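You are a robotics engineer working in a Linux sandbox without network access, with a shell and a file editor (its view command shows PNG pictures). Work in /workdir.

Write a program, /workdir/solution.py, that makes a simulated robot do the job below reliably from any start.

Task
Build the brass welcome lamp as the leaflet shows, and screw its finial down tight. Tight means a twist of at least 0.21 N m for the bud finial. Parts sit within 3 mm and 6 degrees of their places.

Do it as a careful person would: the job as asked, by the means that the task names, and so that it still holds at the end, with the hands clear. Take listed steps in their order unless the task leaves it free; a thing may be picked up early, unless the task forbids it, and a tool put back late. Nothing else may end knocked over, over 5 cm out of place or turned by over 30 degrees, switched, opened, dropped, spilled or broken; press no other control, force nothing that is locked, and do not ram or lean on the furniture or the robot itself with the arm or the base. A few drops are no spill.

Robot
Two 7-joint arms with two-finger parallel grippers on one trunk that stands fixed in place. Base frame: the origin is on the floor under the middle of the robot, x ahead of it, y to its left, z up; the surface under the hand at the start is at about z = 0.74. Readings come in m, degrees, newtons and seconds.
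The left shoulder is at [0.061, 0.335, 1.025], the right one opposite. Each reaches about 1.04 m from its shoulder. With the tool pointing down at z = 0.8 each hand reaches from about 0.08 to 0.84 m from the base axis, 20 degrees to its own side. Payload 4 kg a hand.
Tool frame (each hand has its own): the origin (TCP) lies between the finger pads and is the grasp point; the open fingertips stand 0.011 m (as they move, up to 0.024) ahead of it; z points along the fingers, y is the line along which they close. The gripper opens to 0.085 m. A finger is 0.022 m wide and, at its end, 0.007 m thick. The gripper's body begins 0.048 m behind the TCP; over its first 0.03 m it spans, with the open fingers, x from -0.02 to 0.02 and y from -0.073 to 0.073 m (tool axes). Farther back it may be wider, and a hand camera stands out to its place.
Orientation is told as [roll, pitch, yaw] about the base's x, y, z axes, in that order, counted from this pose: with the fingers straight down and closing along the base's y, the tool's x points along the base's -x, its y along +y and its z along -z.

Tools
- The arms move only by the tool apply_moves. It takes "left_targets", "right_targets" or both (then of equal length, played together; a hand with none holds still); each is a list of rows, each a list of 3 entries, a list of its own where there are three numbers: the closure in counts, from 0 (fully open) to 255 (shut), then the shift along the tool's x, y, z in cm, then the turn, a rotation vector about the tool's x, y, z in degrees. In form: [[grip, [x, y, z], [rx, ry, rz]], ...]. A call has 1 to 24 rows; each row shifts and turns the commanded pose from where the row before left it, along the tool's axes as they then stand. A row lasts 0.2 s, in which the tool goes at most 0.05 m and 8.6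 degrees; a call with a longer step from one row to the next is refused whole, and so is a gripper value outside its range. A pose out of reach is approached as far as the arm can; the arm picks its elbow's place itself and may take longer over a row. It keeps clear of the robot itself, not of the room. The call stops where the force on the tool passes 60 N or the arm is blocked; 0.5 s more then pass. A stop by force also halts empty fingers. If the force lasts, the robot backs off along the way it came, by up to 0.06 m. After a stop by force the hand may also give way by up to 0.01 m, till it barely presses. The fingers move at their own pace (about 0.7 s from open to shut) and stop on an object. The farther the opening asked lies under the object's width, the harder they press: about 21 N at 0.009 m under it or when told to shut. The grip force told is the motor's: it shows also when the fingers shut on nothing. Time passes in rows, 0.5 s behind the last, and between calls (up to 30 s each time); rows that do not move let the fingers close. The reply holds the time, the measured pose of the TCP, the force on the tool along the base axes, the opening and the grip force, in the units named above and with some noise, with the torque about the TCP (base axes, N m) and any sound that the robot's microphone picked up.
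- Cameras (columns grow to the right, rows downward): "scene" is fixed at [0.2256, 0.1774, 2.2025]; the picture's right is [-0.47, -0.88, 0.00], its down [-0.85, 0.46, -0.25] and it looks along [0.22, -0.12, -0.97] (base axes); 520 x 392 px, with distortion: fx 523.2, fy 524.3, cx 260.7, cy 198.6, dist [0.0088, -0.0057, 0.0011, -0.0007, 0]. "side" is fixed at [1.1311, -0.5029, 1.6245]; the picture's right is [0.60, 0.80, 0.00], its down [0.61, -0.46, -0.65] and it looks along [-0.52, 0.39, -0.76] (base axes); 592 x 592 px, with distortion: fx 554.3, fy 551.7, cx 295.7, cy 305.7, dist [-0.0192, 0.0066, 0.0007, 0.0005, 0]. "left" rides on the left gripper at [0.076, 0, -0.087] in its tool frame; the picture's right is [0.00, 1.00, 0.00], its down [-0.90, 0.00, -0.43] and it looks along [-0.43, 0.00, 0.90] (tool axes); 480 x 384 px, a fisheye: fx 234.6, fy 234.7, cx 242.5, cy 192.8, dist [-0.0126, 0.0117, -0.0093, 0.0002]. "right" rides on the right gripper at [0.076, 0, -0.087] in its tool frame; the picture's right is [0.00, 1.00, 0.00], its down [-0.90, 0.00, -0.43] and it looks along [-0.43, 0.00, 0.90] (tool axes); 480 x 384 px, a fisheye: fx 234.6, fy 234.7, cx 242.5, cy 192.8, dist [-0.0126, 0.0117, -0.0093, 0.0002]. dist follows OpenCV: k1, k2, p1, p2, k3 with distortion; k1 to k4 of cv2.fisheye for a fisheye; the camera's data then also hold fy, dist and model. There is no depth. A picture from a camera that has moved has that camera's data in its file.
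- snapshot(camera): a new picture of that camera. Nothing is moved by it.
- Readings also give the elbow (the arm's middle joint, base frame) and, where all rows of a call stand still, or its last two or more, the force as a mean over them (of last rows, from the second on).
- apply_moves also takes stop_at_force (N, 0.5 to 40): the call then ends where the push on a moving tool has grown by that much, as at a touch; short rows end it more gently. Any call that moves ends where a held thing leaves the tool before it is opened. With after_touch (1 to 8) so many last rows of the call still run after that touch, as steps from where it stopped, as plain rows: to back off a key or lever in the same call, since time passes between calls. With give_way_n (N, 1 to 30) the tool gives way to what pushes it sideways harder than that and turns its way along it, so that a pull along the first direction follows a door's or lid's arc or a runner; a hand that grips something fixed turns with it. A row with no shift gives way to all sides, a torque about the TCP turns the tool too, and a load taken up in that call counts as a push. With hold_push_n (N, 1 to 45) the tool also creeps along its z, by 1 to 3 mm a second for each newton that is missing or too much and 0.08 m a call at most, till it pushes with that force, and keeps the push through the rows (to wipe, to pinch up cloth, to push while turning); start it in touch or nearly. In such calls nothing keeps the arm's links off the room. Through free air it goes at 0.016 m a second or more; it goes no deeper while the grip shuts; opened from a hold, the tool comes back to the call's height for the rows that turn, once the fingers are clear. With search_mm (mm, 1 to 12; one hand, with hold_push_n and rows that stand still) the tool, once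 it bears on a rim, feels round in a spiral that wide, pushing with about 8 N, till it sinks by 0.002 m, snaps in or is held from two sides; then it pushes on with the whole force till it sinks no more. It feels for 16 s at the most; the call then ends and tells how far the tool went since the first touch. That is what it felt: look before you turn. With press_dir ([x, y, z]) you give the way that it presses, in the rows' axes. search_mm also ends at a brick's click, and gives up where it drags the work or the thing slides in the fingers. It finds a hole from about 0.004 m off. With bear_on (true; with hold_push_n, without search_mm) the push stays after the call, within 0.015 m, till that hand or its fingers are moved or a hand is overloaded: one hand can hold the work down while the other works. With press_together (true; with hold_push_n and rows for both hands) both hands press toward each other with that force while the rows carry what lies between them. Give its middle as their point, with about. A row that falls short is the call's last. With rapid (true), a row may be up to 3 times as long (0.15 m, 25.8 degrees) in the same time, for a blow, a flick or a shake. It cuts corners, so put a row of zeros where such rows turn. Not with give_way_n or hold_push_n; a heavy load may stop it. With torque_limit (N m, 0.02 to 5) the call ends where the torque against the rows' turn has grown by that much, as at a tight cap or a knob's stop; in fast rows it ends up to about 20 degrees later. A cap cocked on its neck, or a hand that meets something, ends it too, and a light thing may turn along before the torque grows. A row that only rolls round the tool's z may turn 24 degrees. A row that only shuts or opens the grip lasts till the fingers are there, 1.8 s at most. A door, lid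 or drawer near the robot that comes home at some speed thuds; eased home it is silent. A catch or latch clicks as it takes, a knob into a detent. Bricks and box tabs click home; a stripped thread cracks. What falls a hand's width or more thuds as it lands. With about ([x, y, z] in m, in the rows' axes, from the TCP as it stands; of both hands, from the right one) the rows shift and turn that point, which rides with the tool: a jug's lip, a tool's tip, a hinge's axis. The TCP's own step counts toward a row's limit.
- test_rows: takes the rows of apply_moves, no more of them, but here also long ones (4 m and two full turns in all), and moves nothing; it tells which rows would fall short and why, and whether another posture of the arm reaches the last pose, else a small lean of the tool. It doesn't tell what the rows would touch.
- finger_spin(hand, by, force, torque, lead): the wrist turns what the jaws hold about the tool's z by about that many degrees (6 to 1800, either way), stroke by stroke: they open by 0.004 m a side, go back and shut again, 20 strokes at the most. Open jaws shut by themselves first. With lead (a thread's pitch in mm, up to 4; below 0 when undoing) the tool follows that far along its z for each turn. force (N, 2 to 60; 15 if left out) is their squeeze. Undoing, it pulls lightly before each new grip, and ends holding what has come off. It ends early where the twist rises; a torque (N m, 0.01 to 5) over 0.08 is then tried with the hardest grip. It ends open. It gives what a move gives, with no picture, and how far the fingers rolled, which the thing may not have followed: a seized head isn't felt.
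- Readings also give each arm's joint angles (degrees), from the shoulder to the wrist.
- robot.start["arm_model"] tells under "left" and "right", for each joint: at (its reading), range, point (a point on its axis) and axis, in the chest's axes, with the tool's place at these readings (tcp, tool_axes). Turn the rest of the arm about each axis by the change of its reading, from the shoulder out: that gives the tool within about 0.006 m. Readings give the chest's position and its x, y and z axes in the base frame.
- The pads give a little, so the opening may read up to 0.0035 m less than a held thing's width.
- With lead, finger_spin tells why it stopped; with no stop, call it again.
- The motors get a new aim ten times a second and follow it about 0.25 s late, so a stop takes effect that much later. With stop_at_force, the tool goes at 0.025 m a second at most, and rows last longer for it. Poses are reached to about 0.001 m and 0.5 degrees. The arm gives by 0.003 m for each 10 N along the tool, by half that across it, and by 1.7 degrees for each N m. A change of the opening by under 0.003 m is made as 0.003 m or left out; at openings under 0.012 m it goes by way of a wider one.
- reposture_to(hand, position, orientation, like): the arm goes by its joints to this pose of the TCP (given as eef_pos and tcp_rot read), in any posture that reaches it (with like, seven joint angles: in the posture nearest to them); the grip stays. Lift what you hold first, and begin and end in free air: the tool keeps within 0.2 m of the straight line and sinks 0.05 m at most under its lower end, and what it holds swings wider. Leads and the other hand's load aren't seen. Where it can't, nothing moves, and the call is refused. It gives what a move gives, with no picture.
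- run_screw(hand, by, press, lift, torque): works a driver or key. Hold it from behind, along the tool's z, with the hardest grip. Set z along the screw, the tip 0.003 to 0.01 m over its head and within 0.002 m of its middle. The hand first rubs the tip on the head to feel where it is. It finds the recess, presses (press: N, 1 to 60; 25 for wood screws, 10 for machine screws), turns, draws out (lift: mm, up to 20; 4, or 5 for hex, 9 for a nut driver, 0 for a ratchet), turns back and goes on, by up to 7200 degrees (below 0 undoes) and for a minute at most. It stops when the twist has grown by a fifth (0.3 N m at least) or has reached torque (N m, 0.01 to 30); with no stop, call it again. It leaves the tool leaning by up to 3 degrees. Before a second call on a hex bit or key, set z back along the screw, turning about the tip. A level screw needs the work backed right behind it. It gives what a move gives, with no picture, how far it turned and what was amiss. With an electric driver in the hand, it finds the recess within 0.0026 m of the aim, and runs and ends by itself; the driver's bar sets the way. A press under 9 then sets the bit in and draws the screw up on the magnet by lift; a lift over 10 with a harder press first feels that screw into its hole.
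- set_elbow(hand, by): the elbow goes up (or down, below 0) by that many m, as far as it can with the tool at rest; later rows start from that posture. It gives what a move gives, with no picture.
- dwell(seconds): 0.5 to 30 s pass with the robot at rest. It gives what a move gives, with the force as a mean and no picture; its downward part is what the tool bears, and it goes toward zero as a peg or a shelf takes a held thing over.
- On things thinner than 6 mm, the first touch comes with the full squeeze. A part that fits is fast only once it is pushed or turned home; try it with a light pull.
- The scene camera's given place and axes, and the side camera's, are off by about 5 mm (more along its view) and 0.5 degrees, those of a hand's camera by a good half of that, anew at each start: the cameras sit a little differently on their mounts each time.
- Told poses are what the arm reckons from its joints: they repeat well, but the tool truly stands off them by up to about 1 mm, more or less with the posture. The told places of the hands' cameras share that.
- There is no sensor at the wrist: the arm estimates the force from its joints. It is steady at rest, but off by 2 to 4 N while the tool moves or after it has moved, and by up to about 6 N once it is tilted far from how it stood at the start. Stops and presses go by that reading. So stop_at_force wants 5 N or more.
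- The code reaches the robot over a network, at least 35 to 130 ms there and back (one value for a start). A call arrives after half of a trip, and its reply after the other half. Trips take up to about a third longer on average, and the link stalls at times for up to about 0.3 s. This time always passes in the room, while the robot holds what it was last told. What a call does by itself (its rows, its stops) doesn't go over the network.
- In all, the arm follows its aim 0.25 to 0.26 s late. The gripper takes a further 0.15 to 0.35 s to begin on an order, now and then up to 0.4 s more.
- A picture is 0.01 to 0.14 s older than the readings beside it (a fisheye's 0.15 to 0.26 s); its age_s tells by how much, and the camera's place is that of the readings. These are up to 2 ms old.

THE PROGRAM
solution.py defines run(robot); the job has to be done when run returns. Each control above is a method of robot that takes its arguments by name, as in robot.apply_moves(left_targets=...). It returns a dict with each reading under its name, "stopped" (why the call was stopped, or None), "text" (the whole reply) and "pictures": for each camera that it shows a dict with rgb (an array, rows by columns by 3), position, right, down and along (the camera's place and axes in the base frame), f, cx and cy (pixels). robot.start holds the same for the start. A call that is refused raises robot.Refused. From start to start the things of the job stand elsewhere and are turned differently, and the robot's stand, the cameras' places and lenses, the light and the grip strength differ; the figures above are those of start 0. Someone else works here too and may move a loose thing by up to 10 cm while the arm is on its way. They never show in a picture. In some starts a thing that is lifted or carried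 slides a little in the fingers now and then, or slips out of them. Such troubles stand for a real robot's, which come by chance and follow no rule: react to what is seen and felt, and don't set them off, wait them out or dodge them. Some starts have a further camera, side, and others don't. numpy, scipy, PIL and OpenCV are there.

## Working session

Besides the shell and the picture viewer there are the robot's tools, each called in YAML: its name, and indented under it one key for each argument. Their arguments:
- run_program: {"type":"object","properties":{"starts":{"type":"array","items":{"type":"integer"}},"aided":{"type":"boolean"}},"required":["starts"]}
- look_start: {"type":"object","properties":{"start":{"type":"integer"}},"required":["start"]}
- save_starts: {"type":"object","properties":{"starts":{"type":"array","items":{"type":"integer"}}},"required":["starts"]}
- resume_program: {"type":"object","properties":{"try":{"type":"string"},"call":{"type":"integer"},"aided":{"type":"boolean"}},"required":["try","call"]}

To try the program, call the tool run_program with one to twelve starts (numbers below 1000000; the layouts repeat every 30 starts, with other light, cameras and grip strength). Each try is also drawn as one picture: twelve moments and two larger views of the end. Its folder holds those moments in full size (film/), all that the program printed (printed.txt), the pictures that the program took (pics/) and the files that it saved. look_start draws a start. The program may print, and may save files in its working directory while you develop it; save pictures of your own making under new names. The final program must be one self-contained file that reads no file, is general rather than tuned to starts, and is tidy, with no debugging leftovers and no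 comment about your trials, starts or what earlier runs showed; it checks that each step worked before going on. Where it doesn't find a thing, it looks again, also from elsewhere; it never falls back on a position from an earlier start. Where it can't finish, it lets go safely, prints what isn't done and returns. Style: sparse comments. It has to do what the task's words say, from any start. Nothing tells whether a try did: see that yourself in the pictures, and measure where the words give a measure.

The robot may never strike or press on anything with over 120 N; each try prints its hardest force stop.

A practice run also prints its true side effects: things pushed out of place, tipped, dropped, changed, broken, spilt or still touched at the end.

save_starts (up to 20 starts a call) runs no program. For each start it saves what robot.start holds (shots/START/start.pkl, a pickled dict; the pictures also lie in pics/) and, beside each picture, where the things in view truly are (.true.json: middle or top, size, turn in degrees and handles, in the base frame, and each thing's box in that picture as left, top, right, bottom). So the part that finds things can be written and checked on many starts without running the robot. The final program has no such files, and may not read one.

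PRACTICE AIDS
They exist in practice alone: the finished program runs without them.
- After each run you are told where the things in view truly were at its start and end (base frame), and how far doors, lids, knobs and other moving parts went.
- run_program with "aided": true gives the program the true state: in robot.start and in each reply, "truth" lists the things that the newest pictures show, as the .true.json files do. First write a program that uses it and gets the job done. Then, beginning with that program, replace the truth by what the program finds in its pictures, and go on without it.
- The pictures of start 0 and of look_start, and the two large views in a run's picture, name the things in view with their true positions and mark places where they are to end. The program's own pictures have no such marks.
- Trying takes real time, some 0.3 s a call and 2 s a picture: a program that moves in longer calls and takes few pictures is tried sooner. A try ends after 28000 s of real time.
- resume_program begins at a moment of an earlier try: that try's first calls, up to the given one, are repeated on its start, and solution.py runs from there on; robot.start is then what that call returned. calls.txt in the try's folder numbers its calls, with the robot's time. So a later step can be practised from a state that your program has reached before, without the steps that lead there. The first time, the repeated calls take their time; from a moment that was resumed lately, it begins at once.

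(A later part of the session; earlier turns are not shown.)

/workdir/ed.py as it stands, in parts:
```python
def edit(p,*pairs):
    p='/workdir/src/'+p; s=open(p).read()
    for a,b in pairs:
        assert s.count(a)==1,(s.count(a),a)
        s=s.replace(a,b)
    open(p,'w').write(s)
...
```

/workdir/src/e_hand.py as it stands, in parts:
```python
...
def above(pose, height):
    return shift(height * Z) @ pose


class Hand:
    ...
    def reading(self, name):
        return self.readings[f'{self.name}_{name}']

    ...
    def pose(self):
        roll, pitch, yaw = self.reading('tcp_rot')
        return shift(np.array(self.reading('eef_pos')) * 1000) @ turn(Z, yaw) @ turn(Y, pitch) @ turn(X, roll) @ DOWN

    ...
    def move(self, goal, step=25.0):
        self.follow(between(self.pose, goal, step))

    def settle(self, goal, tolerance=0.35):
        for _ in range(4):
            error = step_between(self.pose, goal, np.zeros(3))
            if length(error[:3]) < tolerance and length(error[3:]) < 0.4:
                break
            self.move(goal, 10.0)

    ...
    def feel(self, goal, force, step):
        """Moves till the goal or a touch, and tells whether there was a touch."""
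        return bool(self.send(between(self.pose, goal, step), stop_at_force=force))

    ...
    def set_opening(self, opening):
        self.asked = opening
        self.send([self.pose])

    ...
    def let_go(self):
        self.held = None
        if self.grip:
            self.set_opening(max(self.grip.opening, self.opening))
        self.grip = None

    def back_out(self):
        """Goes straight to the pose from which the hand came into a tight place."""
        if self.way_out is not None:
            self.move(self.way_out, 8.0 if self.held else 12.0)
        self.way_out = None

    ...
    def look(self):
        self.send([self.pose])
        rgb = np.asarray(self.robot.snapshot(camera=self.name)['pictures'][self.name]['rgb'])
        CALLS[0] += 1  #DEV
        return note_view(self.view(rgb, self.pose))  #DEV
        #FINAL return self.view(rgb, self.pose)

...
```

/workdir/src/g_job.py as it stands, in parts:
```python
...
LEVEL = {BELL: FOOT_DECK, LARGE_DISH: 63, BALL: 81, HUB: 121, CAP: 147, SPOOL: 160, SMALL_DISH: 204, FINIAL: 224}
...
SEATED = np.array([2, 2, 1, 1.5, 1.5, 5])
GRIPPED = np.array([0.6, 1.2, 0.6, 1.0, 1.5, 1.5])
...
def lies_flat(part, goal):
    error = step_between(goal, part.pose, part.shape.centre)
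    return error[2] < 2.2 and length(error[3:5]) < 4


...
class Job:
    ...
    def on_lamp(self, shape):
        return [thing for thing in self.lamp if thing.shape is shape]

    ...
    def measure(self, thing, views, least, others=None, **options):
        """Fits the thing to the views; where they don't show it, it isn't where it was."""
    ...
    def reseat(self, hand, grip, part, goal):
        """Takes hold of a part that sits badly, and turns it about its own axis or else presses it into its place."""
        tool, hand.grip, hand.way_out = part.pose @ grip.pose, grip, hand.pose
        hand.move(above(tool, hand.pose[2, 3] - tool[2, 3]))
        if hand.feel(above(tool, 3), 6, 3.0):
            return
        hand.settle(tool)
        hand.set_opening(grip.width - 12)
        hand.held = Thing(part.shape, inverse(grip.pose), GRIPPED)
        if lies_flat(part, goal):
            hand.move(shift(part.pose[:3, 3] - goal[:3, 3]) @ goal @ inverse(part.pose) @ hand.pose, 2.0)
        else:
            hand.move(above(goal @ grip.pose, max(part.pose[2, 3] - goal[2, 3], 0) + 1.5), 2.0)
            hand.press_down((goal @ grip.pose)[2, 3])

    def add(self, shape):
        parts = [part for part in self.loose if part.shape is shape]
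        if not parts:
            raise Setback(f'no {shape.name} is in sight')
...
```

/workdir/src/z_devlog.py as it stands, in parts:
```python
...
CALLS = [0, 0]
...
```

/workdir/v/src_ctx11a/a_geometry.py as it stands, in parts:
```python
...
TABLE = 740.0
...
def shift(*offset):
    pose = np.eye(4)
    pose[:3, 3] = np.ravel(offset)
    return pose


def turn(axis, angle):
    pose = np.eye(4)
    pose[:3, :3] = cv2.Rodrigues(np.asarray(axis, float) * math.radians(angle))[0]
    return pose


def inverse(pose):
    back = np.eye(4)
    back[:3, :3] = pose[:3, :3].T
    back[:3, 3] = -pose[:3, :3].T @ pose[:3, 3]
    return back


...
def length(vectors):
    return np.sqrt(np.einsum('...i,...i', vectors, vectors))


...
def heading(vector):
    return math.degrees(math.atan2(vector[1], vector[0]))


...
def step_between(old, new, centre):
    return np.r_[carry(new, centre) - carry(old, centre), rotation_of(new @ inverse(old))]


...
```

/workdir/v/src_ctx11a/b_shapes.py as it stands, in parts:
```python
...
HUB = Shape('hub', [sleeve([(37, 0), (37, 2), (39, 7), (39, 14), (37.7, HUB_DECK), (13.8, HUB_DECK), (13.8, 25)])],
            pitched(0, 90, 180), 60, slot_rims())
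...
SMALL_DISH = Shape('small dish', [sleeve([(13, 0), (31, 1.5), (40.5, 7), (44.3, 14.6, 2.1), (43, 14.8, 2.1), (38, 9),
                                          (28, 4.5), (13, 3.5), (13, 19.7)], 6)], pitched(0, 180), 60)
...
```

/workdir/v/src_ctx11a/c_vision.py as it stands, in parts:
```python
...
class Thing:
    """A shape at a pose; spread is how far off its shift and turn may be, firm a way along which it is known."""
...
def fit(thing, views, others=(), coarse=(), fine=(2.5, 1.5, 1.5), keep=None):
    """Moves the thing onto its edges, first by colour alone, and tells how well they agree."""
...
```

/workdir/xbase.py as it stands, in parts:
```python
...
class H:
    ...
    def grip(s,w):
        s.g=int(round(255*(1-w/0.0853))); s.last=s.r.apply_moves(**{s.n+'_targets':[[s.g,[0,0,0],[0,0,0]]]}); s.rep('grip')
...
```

View /workdir/v/d.png

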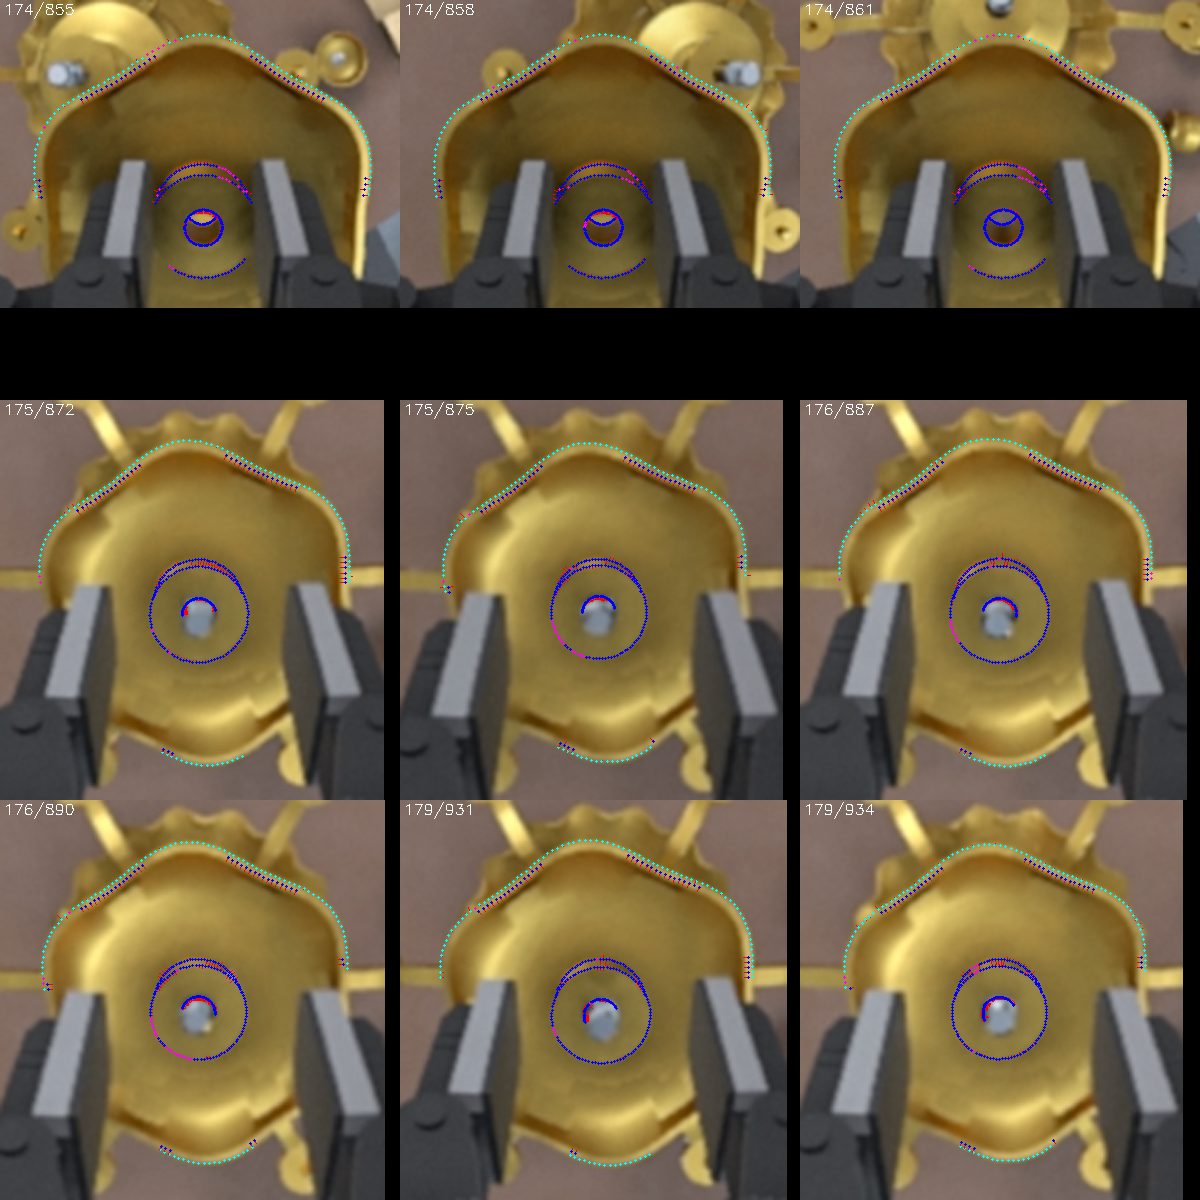

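```bash
cd /workdir && cat build.py; cat src/z_devlog.py | cut -c1-200; sed -n 1,300p src/e_hand.py; sed -n '866,892p' runs/047_start90/calls.txt | cut -c1-220
```

```text
import glob,sys,re
final='final' in sys.argv
out=''
for f in sorted(glob.glob('/workdir/src/*.py')):
    s=open(f).read()
    if final:
        if s.startswith('#DEVFILE'): continue
        s=''.join(l.replace('#FINAL ','') for l in s.splitlines(True) if '#DEV' not in l)
    out+=s+('' if s.endswith('\n\n') else '\n')
for extra in sys.argv[1:]:
    if extra.endswith('.py'): out+=open(extra).read()
if 'resume' in sys.argv:
    import pickle,base64,zlib
    run,call=sys.argv[sys.argv.index('resume')+1:][:2]; call=int(call)
    st=pickle.load(open(f'/workdir/runs/{run}/states.pkl','rb'))[call]
    out=out.replace('    job = Job(robot)\n','    job = restore(robot, STATE, %d)\n'%call)
    out+='\nimport base64, zlib\nSTATE = pickle.loads(zlib.decompress(base64.b64decode(%r)))\n'%base64.b64encode(zlib.compress(pickle.dumps(st)))
out=re.sub(r'\n{4,}','\n\n\n',out).rstrip()+'\n'
open('/workdir/solution.py','w').write(out); compile(out,'solution.py','exec'); print(len(out.splitlines()),'lines')
#DEVFILE
import pickle, time, sys, resource, traceback
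LOG = open('log.txt', 'w')
VIEWS, FITS = {}, []
np.set_printoptions(precision=1, suppress=True, linewidth=200)
def note(*a):
    print(*a, file=LOG); LOG.flush()
CALLS = [0, 0]
MAX_SETBACKS = 10
Camera.size = np.array([480, 384])
def note_call(hand, control, arguments):
    CALLS[0] += 1
    r = hand.readings; rows = arguments.get(hand.name + '_targets', [])
    opts = {k: v for k, v in arguments.items() if k not in ('hand', 'camera', hand.name + '_targets', 'position', 'orientation', 'like')}
    q = np.array(hand.reading('joint angles')) * [-hand.side, 1, hand.side, 1, hand.side, 1, hand.side]; mine = hand.posture(hand.pose)
    extra = ' | '.join(l for l in r['text'].split('\n') if l.strip() and not l.startswith(('left', 'right', 'chest', 'time', 'truth', 'stopped in row')) and 'centre' not in l)[:700] if control not in 
    stopped = (r['stopped'] or '').replace('the force on the tool changed by as much as was asked', 'TOUCH').split('; the commanded')[0].replace('stopped in ', '')
    dq = '' if mine is None or np.abs(q - mine).max() < 12 else 'q %s %s' % (q.round().astype(int), mine.round().astype(int))
    note(' .%d' % CALLS[0], hand.name[0], control[:4], len(rows), opts or '', 't%.0f' % r['time'], hand.pose[:3, 3], 'F', np.array(hand.reading('ft_force')), 'w%.1f' % hand.opening, 'M', np.array(hand
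def note_view(view):
    view.number = CALLS[0]
    VIEWS[view.number] = dict(rgb=cv2.imencode('.png', view.rgb)[1], camera=view.camera, tool=view.tool, opening=2 * view.fingers.lows[0, 1], held=view.held and (view.held.shape.name, view.held.pose))
    return view
def note_fit(tag, thing, views, others, score, before, keep=None):
    d = step_between(before, thing.pose, np.zeros(3))
    note('fit', len(FITS), tag, getattr(thing.shape, 'name', ''), 'score %.2f' % score, 'at', thing.pose[:3, 3], 'moved', d, 'doubt', getattr(thing, 'doubt', np.zeros(6))[:3].round(2).tolist())
    FITS.append(dict(tag=tag, shape=thing.shape.name, pose=thing.pose, before=before, spread=thing.spread, score=score, local=bool(np.allclose(views[0].tool, np.eye(4))), views=[v.number for v in view
def note_save(job):
    V = {n: dict(v, camera=None, hand=[h.name for h in job.hands if h.camera is v['camera']][0]) for n, v in VIEWS.items()}
    pickle.dump(dict(views=V, fits=FITS, cameras={h.name: vars(h.camera) for h in job.hands}), open('dump.pkl', 'wb'))
    pickle.dump(STATES, open('states.pkl', 'wb'))
STATES = {}
SHAPES = {s.name: s for s in (*KIT, RACK, LEAFLET)}
def note_state(job, step):
    pack = lambda things: [(t.shape.name, t.pose, t.spread) for t in things]
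    note('STEP', step, 'call', CALLS[0], 'cpu %.0f' % time.process_time(), 'clock %.0f' % (time.time() - T0), 'MB', resource.getrusage(0).ru_maxrss // 1024)
    if step == 'survey': note_save(job)
    STATES[CALLS[0]] = copy.deepcopy(dict(step=step, things={k: pack(getattr(job, k)) for k in ('furniture', 'loose', 'lamp', 'doubtful')},
        rest={k: v for k, v in vars(job).items() if k not in ('furniture', 'loose', 'lamp', 'robot', 'hands', 'doubtful', 'askew', 'missed')},
        hands=[dict({k: v for k, v in vars(h).items() if k not in ('robot', 'camera', 'readings', 'held', 'grip')}, camera=vars(h.camera), held=h.held and pack([h.held])[0], grip=h.grip and tuple(h.gr
T0 = time.time()
def restore(robot, state, call):
    job = Job.__new__(Job); job.robot = robot; job.unsure, job.prepared, job.tight, job.boldness, job.tried = False, True, False, 0.0, state['rest'].get('failures', []); vars(job).update(state['rest']
    for k, things in state['things'].items(): setattr(job, k, [Thing(SHAPES[n], p, s) for n, p, s in things])
    for h in state['hands']:
        hand = Hand.__new__(Hand); vars(hand).update(h); hand.robot, hand.readings = robot, robot.start
        hand.held = h['held'] and Thing(SHAPES[h['held'][0]], *h['held'][1:]); hand.grip = h.get('grip') and Grip(*h['grip']); hand.way_out = h.get('way_out')
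        hand.camera = Camera.__new__(Camera); vars(hand.camera).update(h['camera']); job.hands.append(hand)
    note('RESUMED', robot.start.get('text'))
    readings = robot.dwell(seconds=0.5); CALLS[0] += 1
    for hand in job.hands: hand.readings = readings
    return job

# ---------------------------------------------------------------- moving a hand

DOWN = np.diag([-1.0, 1, -1, 1])
UPPER_ARM, FOREARM, WRIST = 420.8, 314.3, 309.5
MID_RANGE = np.array([0, 0, 0, 81.2, 0, 61, 0])
HALF_RANGE = np.array([95, 180, 1, 57.7, 120, 49, 158])
LEVERS = np.array([13, 13, 0, 10, 5.5, 5.5, 5])


class Setback(Exception):
    """A step went wrong in a way that a fresh look may mend."""


def tilt_of(tool):
    return angle_between(tool[:3, 2], -Z)


def above(pose, height):
    return shift(height * Z) @ pose


class Hand:
    def __init__(self, robot, name):
        self.robot, self.name, self.readings = robot, name, robot.start
        self.side = 1 if name == 'left' else -1
        self.shoulder = np.array(robot.start['chest position']) * 1000 + [60, 330 * self.side, 0]
        self.home = shift(380, 480 * self.side, 1110) @ turn(Z, 180) @ DOWN
        self.camera = Camera(robot.start['pictures'][name], self.pose)
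        self.asked, self.held, self.grip, self.way_out = self.opening, None, None, None

    def reading(self, name):
        return self.readings[f'{self.name}_{name}']

    @property
    def pose(self):
        roll, pitch, yaw = self.reading('tcp_rot')
        return shift(np.array(self.reading('eef_pos')) * 1000) @ turn(Z, yaw) @ turn(Y, pitch) @ turn(X, roll) @ DOWN

    @property
    def opening(self):
        return min(self.reading('width') * 1000, FULL_OPENING)

    def posture(self, tool):
        """The joint angles for that pose with the elbow up."""
        way = tool[:3, 3] - WRIST * tool[:3, 2] - self.shoulder
        azimuth, span = heading(way), min(max(math.sqrt(way @ way), 110), 735)
        lean = math.degrees(math.atan2(math.hypot(way[0], way[1]), way[2])
                            - math.acos((UPPER_ARM ** 2 + span ** 2 - FOREARM ** 2) / (2 * UPPER_ARM * span)))
        bend = math.degrees(math.acos((span ** 2 - UPPER_ARM ** 2 - FOREARM ** 2) / (2 * UPPER_ARM * FOREARM)))
        wrist = (turn(Y, -lean - bend) @ turn(Z, -azimuth) @ tool)[:3, :3]
        flex = math.degrees(math.acos(min(wrist[2, 2], 1)))
        return np.array([azimuth, lean, 0, bend, heading(wrist[:2, 2]), flex, heading((wrist[2, 0], -wrist[2, 1]))])

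    def tool_at(self, angles):
        azimuth, lean, _, bend, twist, flex, roll = angles
        elbow = shift(self.shoulder) @ turn(Z, azimuth) @ turn(Y, lean) @ shift(UPPER_ARM * Z) @ turn(Y, bend)
        return elbow @ shift(FOREARM * Z) @ turn(Z, twist) @ turn(Y, flex) @ turn(Z, roll - 180) @ shift(WRIST * Z)

    def strain(self, tool):
        """About 0 in the middle of the joints' ranges, 1 and more near their ends, infinite beyond."""
        if length(tool[:3, 3] - WRIST * tool[:3, 2] - self.shoulder) > 721:
            return math.inf
        angles = self.posture(tool)
        if (np.abs(angles - MID_RANGE) > HALF_RANGE).any():
            return math.inf
        return (((angles - MID_RANGE) / (0.95 * HALF_RANGE)) ** 4).sum()

    def reaches(self, poses):
        return all(self.strain(pose) < math.inf for pose in poses)

    def forearm(self, tool):
        """Points along the forearm, in the tool frame."""
        twist, flex, roll = self.posture(tool)[4:]
        way = (turn(Z, 180 - roll) @ turn(Y, -flex))[:3, 2]
        return -WRIST * Z - np.outer((50, 120, 190), way)

    def call(self, control, /, **arguments):
        try:
            self.readings = getattr(self.robot, control)(**arguments)
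        except self.robot.Refused as reason:
            raise Setback(f'a move was refused: {reason}') from None
        note_call(self, control, arguments)  #DEV
        stopped = self.readings['stopped']
        if self.held and (self.opening < self.grip.width - 5.5 or 'left the tool' in (stopped or '')):
            self.held = None
            raise Setback(f'the {self.name} hand lost what it held')
        return stopped

    def row(self, start, end):
        step = inverse(start) @ end
        count = round(255 * (1 - np.clip(self.asked / FULL_OPENING, 0, 1)))
        return [count, (step[:3, 3] / 10).tolist(), rotation_of(step).tolist()]

    def send(self, poses, **options):
        poses = [self.pose, *poses]
        rows = [self.row(start, end) for start, end in zip(poses, poses[1:])]
        for first in range(0, len(rows), 24):
            stopped = self.call('apply_moves', **{f'{self.name}_targets': rows[first:first + 24]}, **options)
            if stopped:
                return stopped
        return None

    def follow(self, poses):
        stopped = self.send(poses)
        if not stopped and 5 < length(self.pose[:3, 3] - poses[-1][:3, 3]) < 30:
            stopped = self.send(between(self.pose, poses[-1], 8.0))
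        if stopped or length(self.pose[:3, 3] - poses[-1][:3, 3]) > 10:
            raise Setback(f'the {self.name} hand did not get through: {stopped}')

    def move(self, goal, step=25.0):
        self.follow(between(self.pose, goal, step))

    def settle(self, goal, tolerance=0.35):
        for _ in range(4):
            error = step_between(self.pose, goal, np.zeros(3))
            if length(error[:3]) < tolerance and length(error[3:]) < 0.4:
                break
            self.move(goal, 10.0)

    def come_down(self, goal):
        """Stops just over the goal, in steps that each make good the last one's error."""
        for height, step in ((9, 10.0), (6.5, 3.0), (4.5, 3.0), (2.5, 3.0)):
            self.move(above(goal, height), step)

    def feel(self, goal, force, step):
        """Moves till the goal or a touch, and tells whether there was a touch."""
        return bool(self.send(between(self.pose, goal, step), stop_at_force=force))

    def press_down(self, level):
        """Lowers the held part with no pull to the side, and tells whether it came to rest at about that level."""
        for _ in range(4):
            if self.pose[2, 3] > level + 6:
                self.feel(above(self.pose, level + 4 - self.pose[2, 3]), 9, 5.0)
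        for force in (6, 9, 12):
            self.feel(above(self.pose, max(level - 3 - self.pose[2, 3], -10)), force, 0.7)
            note('seated', self.pose[2, 3] - level)  #DEV
            if self.pose[2, 3] < level + 1.8:
                break
        return self.pose[2, 3] < level + 2.8

    def set_opening(self, opening):
        self.asked = opening
        self.send([self.pose])

    def spin(self, angle, torque):
        """Screws what lies between the fingers down by that angle, and tells whether the twist stopped it."""
        stopped = self.call('finger_spin', hand=self.name, by=angle, force=20, torque=torque, lead=PITCH)
        self.asked = self.opening
        return 'twist' in (stopped or '')

    def let_go(self):
        self.held = None
        if self.grip:
            self.set_opening(max(self.grip.opening, self.opening))
        self.grip = None

    def back_out(self):
        """Goes straight to the pose from which the hand came into a tight place."""
        if self.way_out is not None:
            self.move(self.way_out, 8.0 if self.held else 12.0)
        self.way_out = None

    def view(self, rgb, tool):
        return View(rgb, self.camera, tool, gripper(self.opening + 1.5 * bool(self.held)), self.held)

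    def look(self):
        self.send([self.pose])
        rgb = np.asarray(self.robot.snapshot(camera=self.name)['pictures'][self.name]['rgb'])
        CALLS[0] += 1  #DEV
        return note_view(self.view(rgb, self.pose))  #DEV
        #FINAL return self.view(rgb, self.pose)

    def straighten(self):
        """Brings the arm home in the posture that the plans assume."""
        angles = self.posture(self.home) * [-self.side, 1, 1, 1, self.side, 1, self.side]
        self.call('reposture_to', hand=self.name, position=(self.home[:3, 3] / 1000).tolist(),
                  orientation=[0, 0, 180], like=angles.tolist())

    def as_thing(self):
        return Thing(gripper(self.opening), self.pose)


# ---------------------------------------------------------------- keeping clear

FAR = 14.0
CRUISE = TABLE + 110


def table_clearance(tool, opening):
    shape = gripper(opening)
    return (carry(tool, shape.corners)[..., 2].min(1) - shape.room).min() - TABLE


class Obstacles:
    def __init__(self, things):
        self.skins = [carry(thing.pose, thing.shape.skin) for thing in things]
        self.centres = np.array([thing.centre for thing in things]).reshape(-1, 3)
        self.radii = np.array([thing.shape.radius for thing in things])

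    def clearance(self, hand, tool, opening, held=None):
        """How far the hand, its forearm and what it holds stay from the things, up to FAR."""
        shape, forearm = gripper(opening), hand.forearm(tool)
        lows, highs = np.r_[shape.lows, forearm - 50], np.r_[shape.highs, forearm + 50]
        room, least = np.r_[shape.room, 5, 5, 5], FAR
        centres = uncarry(tool, self.centres)
        near = box_distance(centres[:, None], lows, highs) - self.radii[:, None] - room < FAR
        for index in np.flatnonzero(near.any(1)):
            boxes, points = near[index], uncarry(tool, self.skins[index])
            points = points[((points > lows[boxes].min(0) - 20) & (points < highs[boxes].max(0) + 20)).all(1)]
            if len(points):
                least = min(least, (box_distance(points[:, None], lows[boxes], highs[boxes]) - room[boxes]).min())
        if held:
            for index in np.flatnonzero(length(centres - held.centre) - self.radii < held.shape.radius + FAR):
                least = min(least, held.distance(uncarry(tool, self.skins[index])).min())
        return least

    def allow(self, hand, poses, margin):
        """Whether the hand can go through these poses without unwinding its wrist or coming too near."""
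        if not hand.reaches(poses) or np.abs(np.diff([*map(hand.posture, poses)], axis=0)).max(initial=0) > 60:
            return False
        return all(self.clearance(hand, pose, hand.opening, hand.held) >= margin for pose in poses)


def lifted(hand, tool, level):
    """The pose raised to that level, and drawn toward the shoulder if it is then out of reach."""
    tool = above(tool, max(level - tool[2, 3], 0))
    inward = unit((hand.shoulder - tool[:3, 3]) * [1, 1, 0])
    return next((pose for pose in (shift(inward * far) @ tool for far in range(0, 200, 20))
                 if hand.strain(pose) < 2.2), tool)


def route(hand, goal, obstacles):
    """Poses that lead the hand to the goal, as low and as direct as the things allow, or None."""
    start = hand.pose
    if not hand.reaches([goal]):
        return None

    def leg(first, last, margin):
        for winding in (0, 1) if margin > 8 else (0,):
            poses = between(first, last, 25.0 if hand.held else 35.0, winding)
            if obstacles.allow(hand, [first, *poses], margin):
                return poses
        return None

    def ramped(poses):
        foot = lifted(hand, start, lowest)
        rise = leg(start, foot, margins[0])
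        for count in range(len(poses) - 1, 0, -1) if rise else ():
            ramp = leg(foot, above(poses[count], -20), 10) and leg(foot, poses[count], 10)
            if ramp:
                return rise + ramp + poses[count + 1:]
        return poses

    margins = [min(obstacles.clearance(hand, pose, hand.opening, hand.held) - 1.5, 10) for pose in (start, goal)]
    lowest = max(min(start[2, 3], goal[2, 3]), CRUISE)
    for level in sorted({lowest, *(level for level in (930, 990, 1050, 1110) if level > lowest)}):
        stops, poses = [start, lifted(hand, start, level), lifted(hand, goal, level), goal], []
        for first, last, margin in zip(stops, stops[1:], (margins[0], 10, margins[1])):
            part = leg(first, last, margin)
            if part is None:
                break
            poses += part
        else:
            return ramped(poses) if hand.held and level > lowest else poses

    def free(pose):
        far = [length(pose[:3, 3] - end[:3, 3]) for end in (start, goal)]
        margin = min(10, margins[0] + 0.08 * far[0], margins[1] + 0.08 * far[1])
        floor = min(CRUISE, start[2, 3] + 0.3 * far[0], goal[2, 3] + 0.3 * far[1]) - 2
        inside = pose[2, 3] > floor and pose[0, 3] > 280 and tilt_of(pose) < 70
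        return inside and obstacles.clearance(hand, pose, hand.opening, hand.held) >= margin

    return wander(hand, start, goal, free)


def wander(hand, start, goal, free):
    """A way of free poses, found by growing a tree of random steps from each end till the two meet."""

    def leg(first, last):
        count = int(np.abs(last - first) @ LEVERS / 20) + 1
        poses = [hand.tool_at(angles) for angles in np.linspace(first, last, count + 1)[1:]]
        return poses if all(free(pose) for phase in (2, 0, 1, 3) for pose in poses[phase::4]) else None

    random = np.random.default_rng(0)
    trees = [[(hand.posture(pose), [pose])] for pose in (start, goal)]
    for attempt in range(800):
        tree, far_tree = trees[attempt % 2], trees[1 - attempt % 2]
        angles, poses = tree[int(len(tree) * random.random() ** 2)]
        aim = nudged(poses[-1], random.normal((0, 0, 35, 0, 0, 0), (45, 45, 35, 12, 12, 15)), poses[-1][:3, 3])
        step = hand.reaches([aim]) and leg(angles, hand.posture(aim))
        if step:
            tree.append((hand.posture(aim), poses + step))
            far_angles, far_poses = min(far_tree, key=lambda node: np.abs(node[0] - tree[-1][0]) @ LEVERS)
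            link = leg(tree[-1][0], far_angles)
            if link:
                poses = poses + step + link + far_poses[-2::-1]
                poses = poses[::-1] if attempt % 2 else poses
                return poses[2:-1:2] + [goal]
    return None
866 1187.4 s apply_moves
867 1188.8 s apply_moves
868 1191.3 s apply_moves
869 1193.3 s apply_moves
870 1194.9 s apply_moves
871 1195.7 s apply_moves
872 1195.7 s snapshot
873 1196.7 s apply_moves
874 1197.4 s apply_moves
875 1197.5 s snapshot
876 1198.3 s apply_moves
877 1202.6 s apply_moves
878 1203.4 s apply_moves
879 1204.1 s apply_moves
880 1204.9 s apply_moves
881 1205.7 s apply_moves
882 1207.0 s apply_moves
883 1208.2 s apply_moves
884 1209.3 s apply_moves
885 1210.9 s apply_moves
886 1211.6 s apply_moves
887 1211.7 s snapshot
888 1212.6 s apply_moves
889 1213.4 s apply_moves
890 1213.5 s snapshot
891 1214.2 s apply_moves
892 1218.8 s apply_moves
```

```bash
cd /workdir && cat > x_dish.py <<'EOF'

def _yaw(job, hand, tag):
    view = hand.look()
    hub = job.on_lamp(HUB)[0]
    goal = above(shift(*job.lamp[0].pose[:2, 3], TABLE) @ turn(Z, heading(hub.pose[:3, 0]) + 30), LEVEL[SMALL_DISH])
    t = Thing(SMALL_DISH, goal, SEATED)
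    view.held = None
    s = fit(t, [view], [], fine=(4, 2.5, 1.5, 1.5))
    wrap = lambda a: (a + 30) % 60 - 30
    print(tag, CALLS[0], 'score %.2f' % s, 'dish', step_between(goal, t.pose, SMALL_DISH.centre).round(1), 'hand yaw %.1f' % wrap(heading(hand.pose[:3, 0]) - heading(goal[:3, 0])), hand.pose[:3, 3].round(1), np.array(hand.reading('ft_force')), 'w %.1f' % hand.opening)

def withdraw(self, hand):
    _yaw(self, hand, 'held  ')
    hand.let_go()
    _yaw(self, hand, 'open  ')
    hand.way_out = above(hand.pose, hand.way_out[2, 3] - hand.pose[2, 3])
    hand.move(above(hand.pose, 40), 8.0)
    _yaw(self, hand, 'risen ')
    views = [hand.look()]
    hand.back_out()
    return views + [hand.look()]

def reseat(self, hand, grip, part, goal):
    tool, hand.grip, hand.way_out = part.pose @ grip.pose, grip, hand.pose
    hand.move(above(tool, hand.pose[2, 3] - tool[2, 3]))
    if hand.feel(above(tool, 3), 6, 3.0):
        return
    hand.settle(tool)
    _yaw(self, hand, 'round ')
    hand.set_opening(grip.width - 12)
    _yaw(self, hand, 'shut  ')
    hand.held = Thing(part.shape, inverse(grip.pose), GRIPPED)
    hand.move(shift(part.pose[:3, 3] - goal[:3, 3]) @ goal @ inverse(part.pose) @ hand.pose, 2.0)

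Job.withdraw, Job.reseat = withdraw, reseat

def build(self):
    self.add(SMALL_DISH)
Job.build = build
Job.retire = lambda self: None
EOF
python3 build.py x_dish.py resume 047_start90 832
```

```text
2287 lines
```

resume_program:
  try: "047_start90"
  call: 832

```text
start 90: the program ran to its end; ended at 1223 s after 77 calls; force stops 0; side effects: none; picture: runs/048_start90/film.png
truly, at the start (base frame, m): lamp foot middle [0.683, -0.118, 0.858], turned 89.0 degrees; bell sleeve middle [0.716, 0.008, 0.758], turned 82.0 degrees; large drip dish middle [0.654, 0.178, 0.749], turned -70.0 degrees; ball sleeve middle [0.564, -0.039, 0.76], turned -37.0 degrees; arm hub middle [0.559, 0.363, 0.752], turned -52.0 degrees; lamp arm middle [0.447, -0.259, 0.75], turned 179.0 degrees; oil cup middle [0.798, 0.048, 0.753], turned -26.0 degrees; lamp arm middle [0.69, -0.394, 0.75], turned -22.0 degrees; oil cup middle [0.637, -0.233, 0.753], turned 130.0 degrees; lamp arm middle [0.439, -0.356, 0.75], turned 125.0 degrees; oil cup middle [0.646, -0.311, 0.753], turned -49.0 degrees; lamp arm middle [0.55, -0.517, 0.75], turned -101.0 degrees; oil cup middle [0.72, -0.308, 0.753], turned -68.0 degrees; lamp arm middle [0.539, -0.322, 0.756], turned -77.0 degrees; oil cup middle [0.795, -0.256, 0.753], turned 114.0 degrees; lamp arm middle [0.707, -0.539, 0.75], turned 78.0 degrees
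truly, at the end (base frame, m): lamp foot middle [0.583, -0.015, 0.858], turned 116.0 degrees; bell sleeve middle [0.583, -0.014, 0.785], turned 93.0 degrees; large drip dish middle [0.583, -0.015, 0.812], turned -90.0 degrees; ball sleeve middle [0.583, -0.014, 0.841], turned -97.0 degrees; arm hub middle [0.582, -0.014, 0.873], turned -120.0 degrees; lamp arm middle [0.612, 0.037, 0.883], turned 60.0 degrees; oil cup middle [0.798, 0.048, 0.753], turned -26.0 degrees; lamp arm middle [0.523, -0.014, 0.883], turned 180.0 degrees; oil cup middle [0.637, -0.233, 0.753], turned 130.0 degrees; lamp arm middle [0.553, 0.037, 0.883], turned 120.0 degrees; oil cup middle [0.646, -0.311, 0.753], turned -49.0 degrees; lamp arm middle [0.641, -0.015, 0.883], turned 0.0 degrees; oil cup middle [0.72, -0.308, 0.753], turned -68.0 degrees; lamp arm middle [0.552, -0.065, 0.883], turned -120.0 degrees; oil cup middle [0.795, -0.256, 0.753], turned 114.0 degrees; lamp arm middle [0.612, -0.066, 0.883], turned -60.0 degrees
held   873 score 0.65 dish [ 0.1 -0.1 -0.4 -0.1  0.2  4.9] hand yaw 0.3 [582.3 -14.  977.9] [ 0.9 -0.8  3. ] w 24.9
open   876 score 0.48 dish [-0.1  0.3 -0.3  0.1  0.2  2.4] hand yaw 0.3 [582.2 -14.  977.9] [ 1.6 -1.3  0.1] w 36.5
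risen  879 score 0.69 dish [ 0.5 -0.5 -0.3 -0.1 -0.1  4.9] hand yaw 0.3 [ 582.4  -13.8 1015.8] [ 1.4 -1.2 -1. ] w 36.5
round  892 score 0.65 dish [ 0.2 -0.1 -0.4  0.1  0.1  4.8] hand yaw 5.4 [581.8 -13.8 977.9] [ 1.5 -0.1 -1.7] w 36.5
shut   895 score 0.67 dish [ 0.2 -0.1 -0.5  0.   0.2  4.8] hand yaw 5.4 [581.7 -13.8 977.8] [ 1.4 -0.3 -1.6] w 25.2
held   898 score 0.65 dish [ 0.1 -0.3 -0.4 -0.   0.1  0.7] hand yaw 0.4 [581.7 -13.9 977.9] [ 1.8 -0.6 -0.5] w 25.2
open   901 score 0.66 dish [ 0.1 -0.3 -0.4  0.   0.1  0.7] hand yaw 0.4 [581.7 -13.9 977.9] [ 2.  -0.3 -0.5] w 35.7
risen  904 score 0.71 dish [ 0.1 -0.3 -0.3 -0.1 -0.2  0.6] hand yaw 0.4 [ 581.9  -13.9 1017.5] [ 2.  -0.6 -0.6] w 35.7
Not done: finial: 1 not on the lamp; oil cup: 6 not on the lamp; finial: not tight
```

```bash
cd /workdir && cat > x_dish.py <<'EOF'

WATCH = [None]
_call = Hand.call
def call(self, control, /, **arguments):
    stopped = _call(self, control, **arguments)
    job = WATCH[0]
    if job and length(self.pose[:2, 3] - job.lamp[0].pose[:2, 3]) < 8 and self.pose[2, 3] < 1020:
        rgb = np.asarray(self.robot.snapshot(camera=self.name)['pictures'][self.name]['rgb']); CALLS[0] += 1
        view = self.view(rgb, self.pose); view.held = None
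        hub = job.on_lamp(HUB)[0]
        goal = above(shift(*job.lamp[0].pose[:2, 3], TABLE) @ turn(Z, heading(hub.pose[:3, 0]) + 30), LEVEL[SMALL_DISH])
        best = None
        for a in (0, 5):
            t = Thing(SMALL_DISH, above(goal, max(self.pose[2, 3] - 977.8, 0) if self.opening < 27 else 0) @ turn(Z, a), SEATED)
            s = fit(t, [view], [], fine=(4, 2.5, 1.5, 1.5))
            if not best or s > best[0]: best = s, t
        s, t = best
        wrap = lambda a: (a + 30) % 60 - 30
        print(CALLS[0], 't%.1f' % self.readings['time'], 's %.2f' % s, 'dish', step_between(goal, t.pose, SMALL_DISH.centre).round(1)[[2, 5]], 'hand %.1f' % wrap(heading(self.pose[:3, 0]) - heading(goal[:3, 0])), self.pose[:3, 3].round(1), np.array(self.reading('ft_force')), 'Mz', self.reading('moment')[2], 'w %.1f' % self.opening, 'g', self.reading('gripper_force'))
    return stopped
Hand.call = call

def build(self):
    WATCH[0] = self
    self.add(SMALL_DISH)
Job.build = build
Job.retire = lambda self: None
EOF
python3 build.py x_dish.py resume 047_start90 832
```

```text
2274 lines
```

resume_program:
  try: "047_start90"
  call: 832

```text
start 90: the program ran to its end; ended at 1269 s after 155 calls; force stops 0; side effects: none; picture: runs/049_start90/film.png
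truly, at the start (base frame, m): lamp foot middle [0.683, -0.118, 0.858], turned 89.0 degrees; bell sleeve middle [0.716, 0.008, 0.758], turned 82.0 degrees; large drip dish middle [0.654, 0.178, 0.749], turned -70.0 degrees; ball sleeve middle [0.564, -0.039, 0.76], turned -37.0 degrees; arm hub middle [0.559, 0.363, 0.752], turned -52.0 degrees; lamp arm middle [0.447, -0.259, 0.75], turned 179.0 degrees; oil cup middle [0.798, 0.048, 0.753], turned -26.0 degrees; lamp arm middle [0.69, -0.394, 0.75], turned -22.0 degrees; oil cup middle [0.637, -0.233, 0.753], turned 130.0 degrees; lamp arm middle [0.439, -0.356, 0.75], turned 125.0 degrees; oil cup middle [0.646, -0.311, 0.753], turned -49.0 degrees; lamp arm middle [0.55, -0.517, 0.75], turned -101.0 degrees; oil cup middle [0.72, -0.308, 0.753], turned -68.0 degrees; lamp arm middle [0.539, -0.322, 0.756], turned -77.0 degrees; oil cup middle [0.795, -0.256, 0.753], turned 114.0 degrees; lamp arm middle [0.707, -0.539, 0.75], turned 78.0 degrees
truly, at the end (base frame, m): lamp foot middle [0.583, -0.015, 0.858], turned 116.0 degrees; bell sleeve middle [0.583, -0.014, 0.785], turned 92.0 degrees; large drip dish middle [0.583, -0.015, 0.812], turned -90.0 degrees; ball sleeve middle [0.583, -0.014, 0.841], turned -97.0 degrees; arm hub middle [0.582, -0.014, 0.873], turned -120.0 degrees; lamp arm middle [0.612, 0.037, 0.883], turned 60.0 degrees; oil cup middle [0.798, 0.048, 0.753], turned -26.0 degrees; lamp arm middle [0.523, -0.014, 0.883], turned 180.0 degrees; oil cup middle [0.637, -0.233, 0.753], turned 130.0 degrees; lamp arm middle [0.553, 0.037, 0.883], turned 120.0 degrees; oil cup middle [0.646, -0.311, 0.753], turned -49.0 degrees; lamp arm middle [0.641, -0.015, 0.883], turned 0.0 degrees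; oil cup middle [0.72, -0.308, 0.753], turned -68.0 degrees; lamp arm middle [0.552, -0.065, 0.883], turned -120.0 degrees; oil cup middle [0.795, -0.256, 0.753], turned 114.0 degrees; lamp arm middle [0.611, -0.066, 0.883], turned -60.0 degrees
t1230.1 s 0.60 dish [-0.5  4.2] hand -0.4 [581.8 -12.9 977.6] [ 0.2  0.2 -0.9] Mz -0.13 w 36.5 g 0.1
931 t1231.8 s 0.69 dish [-0.   4.3] hand -0.4 [ 580.9  -13.2 1017.8] [ 0.9 -0.3 -0.9] Mz -0.15 w 36.5 g 0.0
933 t1232.6 s 0.64 dish [-0.3  3.7] hand -0.4 [ 581.   -13.  1017.3] [ 0.9 -0.3 -0.9] Mz -0.16 w 36.5 g 0.1
940 t1240.0 s 0.64 dish [-0.4  4.3] hand 3.9 [581.8 -12.4 979.3] [ 1.1 -1.3  0.4] Mz 0.15 w 36.5 g 0.0
942 t1240.9 s 0.64 dish [-0.4  3.7] hand 3.9 [581.5 -13.8 978.4] [ 1.3 -1.   0.6] Mz 0.09 w 36.5 g 0.1
944 t1241.7 s 0.69 dish [-0.2  3.8] hand 3.7 [581.  -12.6 977.5] [ 1.  -0.6  0.2] Mz 0.15 w 36.5 g 0.1
946 t1242.5 s 0.61 dish [-0.5  3.6] hand 4.0 [581.  -13.3 977.5] [ 0.9 -1.1  0.5] Mz 0.2 w 36.5 g 0.0
948 t1243.4 s 0.66 dish [-0.4  3.7] hand 3.7 [581.8 -14.  977.3] [ 0.6 -0.6  0.2] Mz 0.14 w 36.5 g 0.0
950 t1244.8 s 0.66 dish [-0.5  8.2] hand 3.7 [581.8 -14.  977.5] [ 0.6 -0.7  0.7] Mz 0.15 w 24.9 g 33.2
952 t1246.1 s 0.65 dish [-0.4  4.4] hand -0.3 [581.9 -13.9 977.6] [ 0.1 -1.   0.9] Mz 0.14 w 24.9 g 32.7
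954 t1247.3 s 0.64 dish [-0.4  4.4] hand -0.4 [581.9 -13.8 977.7] [-0.6 -0.2  0.8] Mz 0.13 w 36.5 g 0.0
956 t1248.9 s 0.66 dish [-0.   3.9] hand -0.3 [ 581.9  -13.5 1018.1] [ 0.8 -1.2 -0.1] Mz -0.21 w 36.5 g 0.0
958 t1249.8 s 0.64 dish [-0.4  4.4] hand -0.4 [ 582.   -13.6 1017.1] [ 0.8 -1.1 -0.1] Mz -0.21 w 36.5 g 0.0
965 t1257.0 s 0.64 dish [-0.5  3.9] hand 4.0 [581.  -13.2 980.2] [ 2.  -0.3  1.3] Mz 0.01 w 36.5 g 0.1
967 t1257.9 s 0.67 dish [-0.4  4.4] hand 3.9 [580.6 -13.7 977.4] [ 1.9 -0.4  1.6] Mz 0.06 w 36.5 g 0.0
969 t1258.7 s 0.65 dish [-0.6  4.5] hand 4.0 [581.8 -12.8 977.6] [ 1.6 -0.5  1.3] Mz 0.08 w 36.5 g 0.0
971 t1259.6 s 0.65 dish [-0.4  4.4] hand 3.9 [580.4 -13.8 977.6] [1.8 0.1 0.9] Mz 0.0 w 36.5 g 0.0
973 t1260.5 s 0.66 dish [-0.5  4. ] hand 3.9 [580.5 -13.  977.6] [1.3 0.  0.5] Mz 0.07 w 36.5 g 0.1
975 t1261.8 s 0.66 dish [-0.5  8.1] hand 3.9 [580.6 -12.9 977.8] [ 1.2 -0.6  0.7] Mz 0.13 w 24.9 g 32.6
977 t1263.0 s 0.62 dish [-0.3  4.4] hand -0.3 [580.7 -12.7 977.9] [ 1.  -1.1  0.7] Mz 0.09 w 24.9 g 32.6
979 t1264.3 s 0.58 dish [-0.4  4.1] hand -0.3 [580.7 -12.7 977.8] [ 1.1 -0.5  0.6] Mz 0.11 w 36.5 g 0.1
981 t1265.9 s 0.66 dish [-0.4  4.8] hand -0.3 [ 581.1  -13.2 1017.7] [ 1.1 -1.6 -0.2] Mz 0.1 w 36.5 g 0.1
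983 t1266.7 s 0.69 dish [-0.3  4. ] hand -0.3 [ 581.2  -13.2 1018.2] [ 1.1 -1.6 -0.2] Mz 0.1 w 36.5 g 0.0
Not done: finial: 1 not on the lamp; oil cup: 6 not on the lamp; small dish: sits askew; finial: not tight
```

```bash
cd /workdir && python3 - <<'EOF'
from ed import *
edit('g_job.py',("""        hand.held = Thing(part.shape, inverse(grip.pose), GRIPPED)
        if lies_flat(part, goal):
            hand.move(shift(part.pose[:3, 3] - goal[:3, 3]) @ goal @ inverse(part.pose) @ hand.pose, 2.0)
        else:
""","""        if lies_flat(part, goal):
            # The grip itself may have turned the part.
            self.measure(part, [hand.look()], 0.25, fine=(4, 2.5, 1.5, 1.5))
            angle = step_between(part.pose, goal, part.shape.centre)[5]
            hand.move(shift(part.centre) @ turn(Z, angle) @ shift(-part.centre) @ hand.pose, 2.0)
            part.pose = goal
        else:
            hand.held = Thing(part.shape, inverse(grip.pose), GRIPPED)
"""))
EOF
sed -n 1,102p src/a_geometry.py | grep -n -A12 -E 'def (step_between|nudged|between)'; cat > x_dish.py <<'EOF'

def build(self):
    self.add(SMALL_DISH)
Job.build = build
Job.retire = lambda self: None
EOF
python3 build.py x_dish.py resume 047_start90 832
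```

```text
73:def nudged(pose, step, pivot):
74-    """The pose shifted by step[:3] and turned by step[3:] about the pivot, in the outer axes."""
75-    return shift(pivot + step[:3]) @ turn(step[3:], 1) @ shift(-pivot) @ pose
76-
77-
78:def step_between(old, new, centre):
79-    return np.r_[carry(new, centre) - carry(old, centre), rotation_of(new @ inverse(old))]
80-
81-
82-def box_distance(points, low, high):
83-    gap = np.maximum(low - points, points - high)
84-    return length(np.maximum(gap, 0)) + np.minimum(gap.max(-1), 0)
85-
86-
87-def lattice(low, high, spacing):
88-    axes = [np.linspace(a, b, int((b - a) / spacing) + 2) for a, b in zip(low, high)]
89-    return np.stack(np.meshgrid(*axes), -1).reshape(-1, len(axes))
90-
--
92:def between(start, end, step=25.0, winding=0):
93-    """Poses on the straight way to the end; the turn is split into a tilt and a twist about the vertical."""
94-    axes, change = shift(-start[:3, 3]) @ start, end @ inverse(start)
95-    _, _, z, w = Rotation.from_matrix(change[:3, :3]).as_quat()
96-    twist = wrap(2 * math.degrees(math.atan2(z, w)))
97-    tilt = rotation_of(turn(Z, -twist) @ change)
98-    twist -= math.copysign(360, twist) * winding
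99-    way = end[:3, 3] - start[:3, 3]
100-    count = math.ceil(max(length(way) / step, math.hypot(twist, length(tilt)) / min(8.0, step), 0.1))
101-    return [shift(start[:3, 3] + share * way) @ turn(Z, share * twist) @ turn(tilt, share) @ axes
102-            for share in np.arange(1, count + 1) / count]
2256 lines
```

resume_program:
  try: "047_start90"
  call: 832

```text
start 90: the program ran to its end; ended at 1216 s after 61 calls; force stops 0; side effects: none; picture: runs/050_start90/film.png
truly, at the start (base frame, m): lamp foot middle [0.683, -0.118, 0.858], turned 89.0 degrees; bell sleeve middle [0.716, 0.008, 0.758], turned 82.0 degrees; large drip dish middle [0.654, 0.178, 0.749], turned -70.0 degrees; ball sleeve middle [0.564, -0.039, 0.76], turned -37.0 degrees; arm hub middle [0.559, 0.363, 0.752], turned -52.0 degrees; lamp arm middle [0.447, -0.259, 0.75], turned 179.0 degrees; oil cup middle [0.798, 0.048, 0.753], turned -26.0 degrees; lamp arm middle [0.69, -0.394, 0.75], turned -22.0 degrees; oil cup middle [0.637, -0.233, 0.753], turned 130.0 degrees; lamp arm middle [0.439, -0.356, 0.75], turned 125.0 degrees; oil cup middle [0.646, -0.311, 0.753], turned -49.0 degrees; lamp arm middle [0.55, -0.517, 0.75], turned -101.0 degrees; oil cup middle [0.72, -0.308, 0.753], turned -68.0 degrees; lamp arm middle [0.539, -0.322, 0.756], turned -77.0 degrees; oil cup middle [0.795, -0.256, 0.753], turned 114.0 degrees; lamp arm middle [0.707, -0.539, 0.75], turned 78.0 degrees
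truly, at the end (base frame, m): lamp foot middle [0.583, -0.015, 0.858], turned 116.0 degrees; bell sleeve middle [0.583, -0.014, 0.785], turned 92.0 degrees; large drip dish middle [0.583, -0.015, 0.812], turned -90.0 degrees; ball sleeve middle [0.583, -0.014, 0.841], turned -97.0 degrees; arm hub middle [0.582, -0.014, 0.873], turned -120.0 degrees; lamp arm middle [0.612, 0.037, 0.883], turned 60.0 degrees; oil cup middle [0.798, 0.048, 0.753], turned -26.0 degrees; lamp arm middle [0.523, -0.014, 0.883], turned 180.0 degrees; oil cup middle [0.637, -0.233, 0.753], turned 130.0 degrees; lamp arm middle [0.553, 0.037, 0.883], turned 120.0 degrees; oil cup middle [0.646, -0.311, 0.753], turned -49.0 degrees; lamp arm middle [0.641, -0.015, 0.883], turned 0.0 degrees; oil cup middle [0.72, -0.308, 0.753], turned -68.0 degrees; lamp arm middle [0.552, -0.065, 0.883], turned -120.0 degrees; oil cup middle [0.795, -0.256, 0.753], turned 114.0 degrees; lamp arm middle [0.611, -0.066, 0.883], turned -60.0 degrees
Not done: finial: 1 not on the lamp; oil cup: 6 not on the lamp; finial: not tight
```

```bash
cd /workdir && grep -E 'PLACED|RESEATED|reseat|add small' runs/050_start90/log.txt | cut -c1-200
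```

```text
fit 11 add small dish score 0.65 at [583.1 -14.2 943.5] moved [ 0.8 -0.2 -0.4 -0.  -0.1  3.6] doubt [0.25, 0.32, 0.75]
PLACED small dish [ 0.8 -0.2 -0.4 -0.  -0.1  3.6]
fit 12 reseat small dish score 0.65 at [582.7 -14.5 943.2] moved [-0.4 -0.3 -0.3 -0.   0.1  4. ] doubt [0.24, 0.29, 0.7]
fit 13 add small dish score 0.68 at [582.5 -13.9 943.5] moved [ 0.2  0.  -0.4 -0.1 -0.2  0.3] doubt [0.23, 0.26, 0.69]
RESEATED small dish [ 0.2  0.1 -0.4 -0.1 -0.2  0.3]
```

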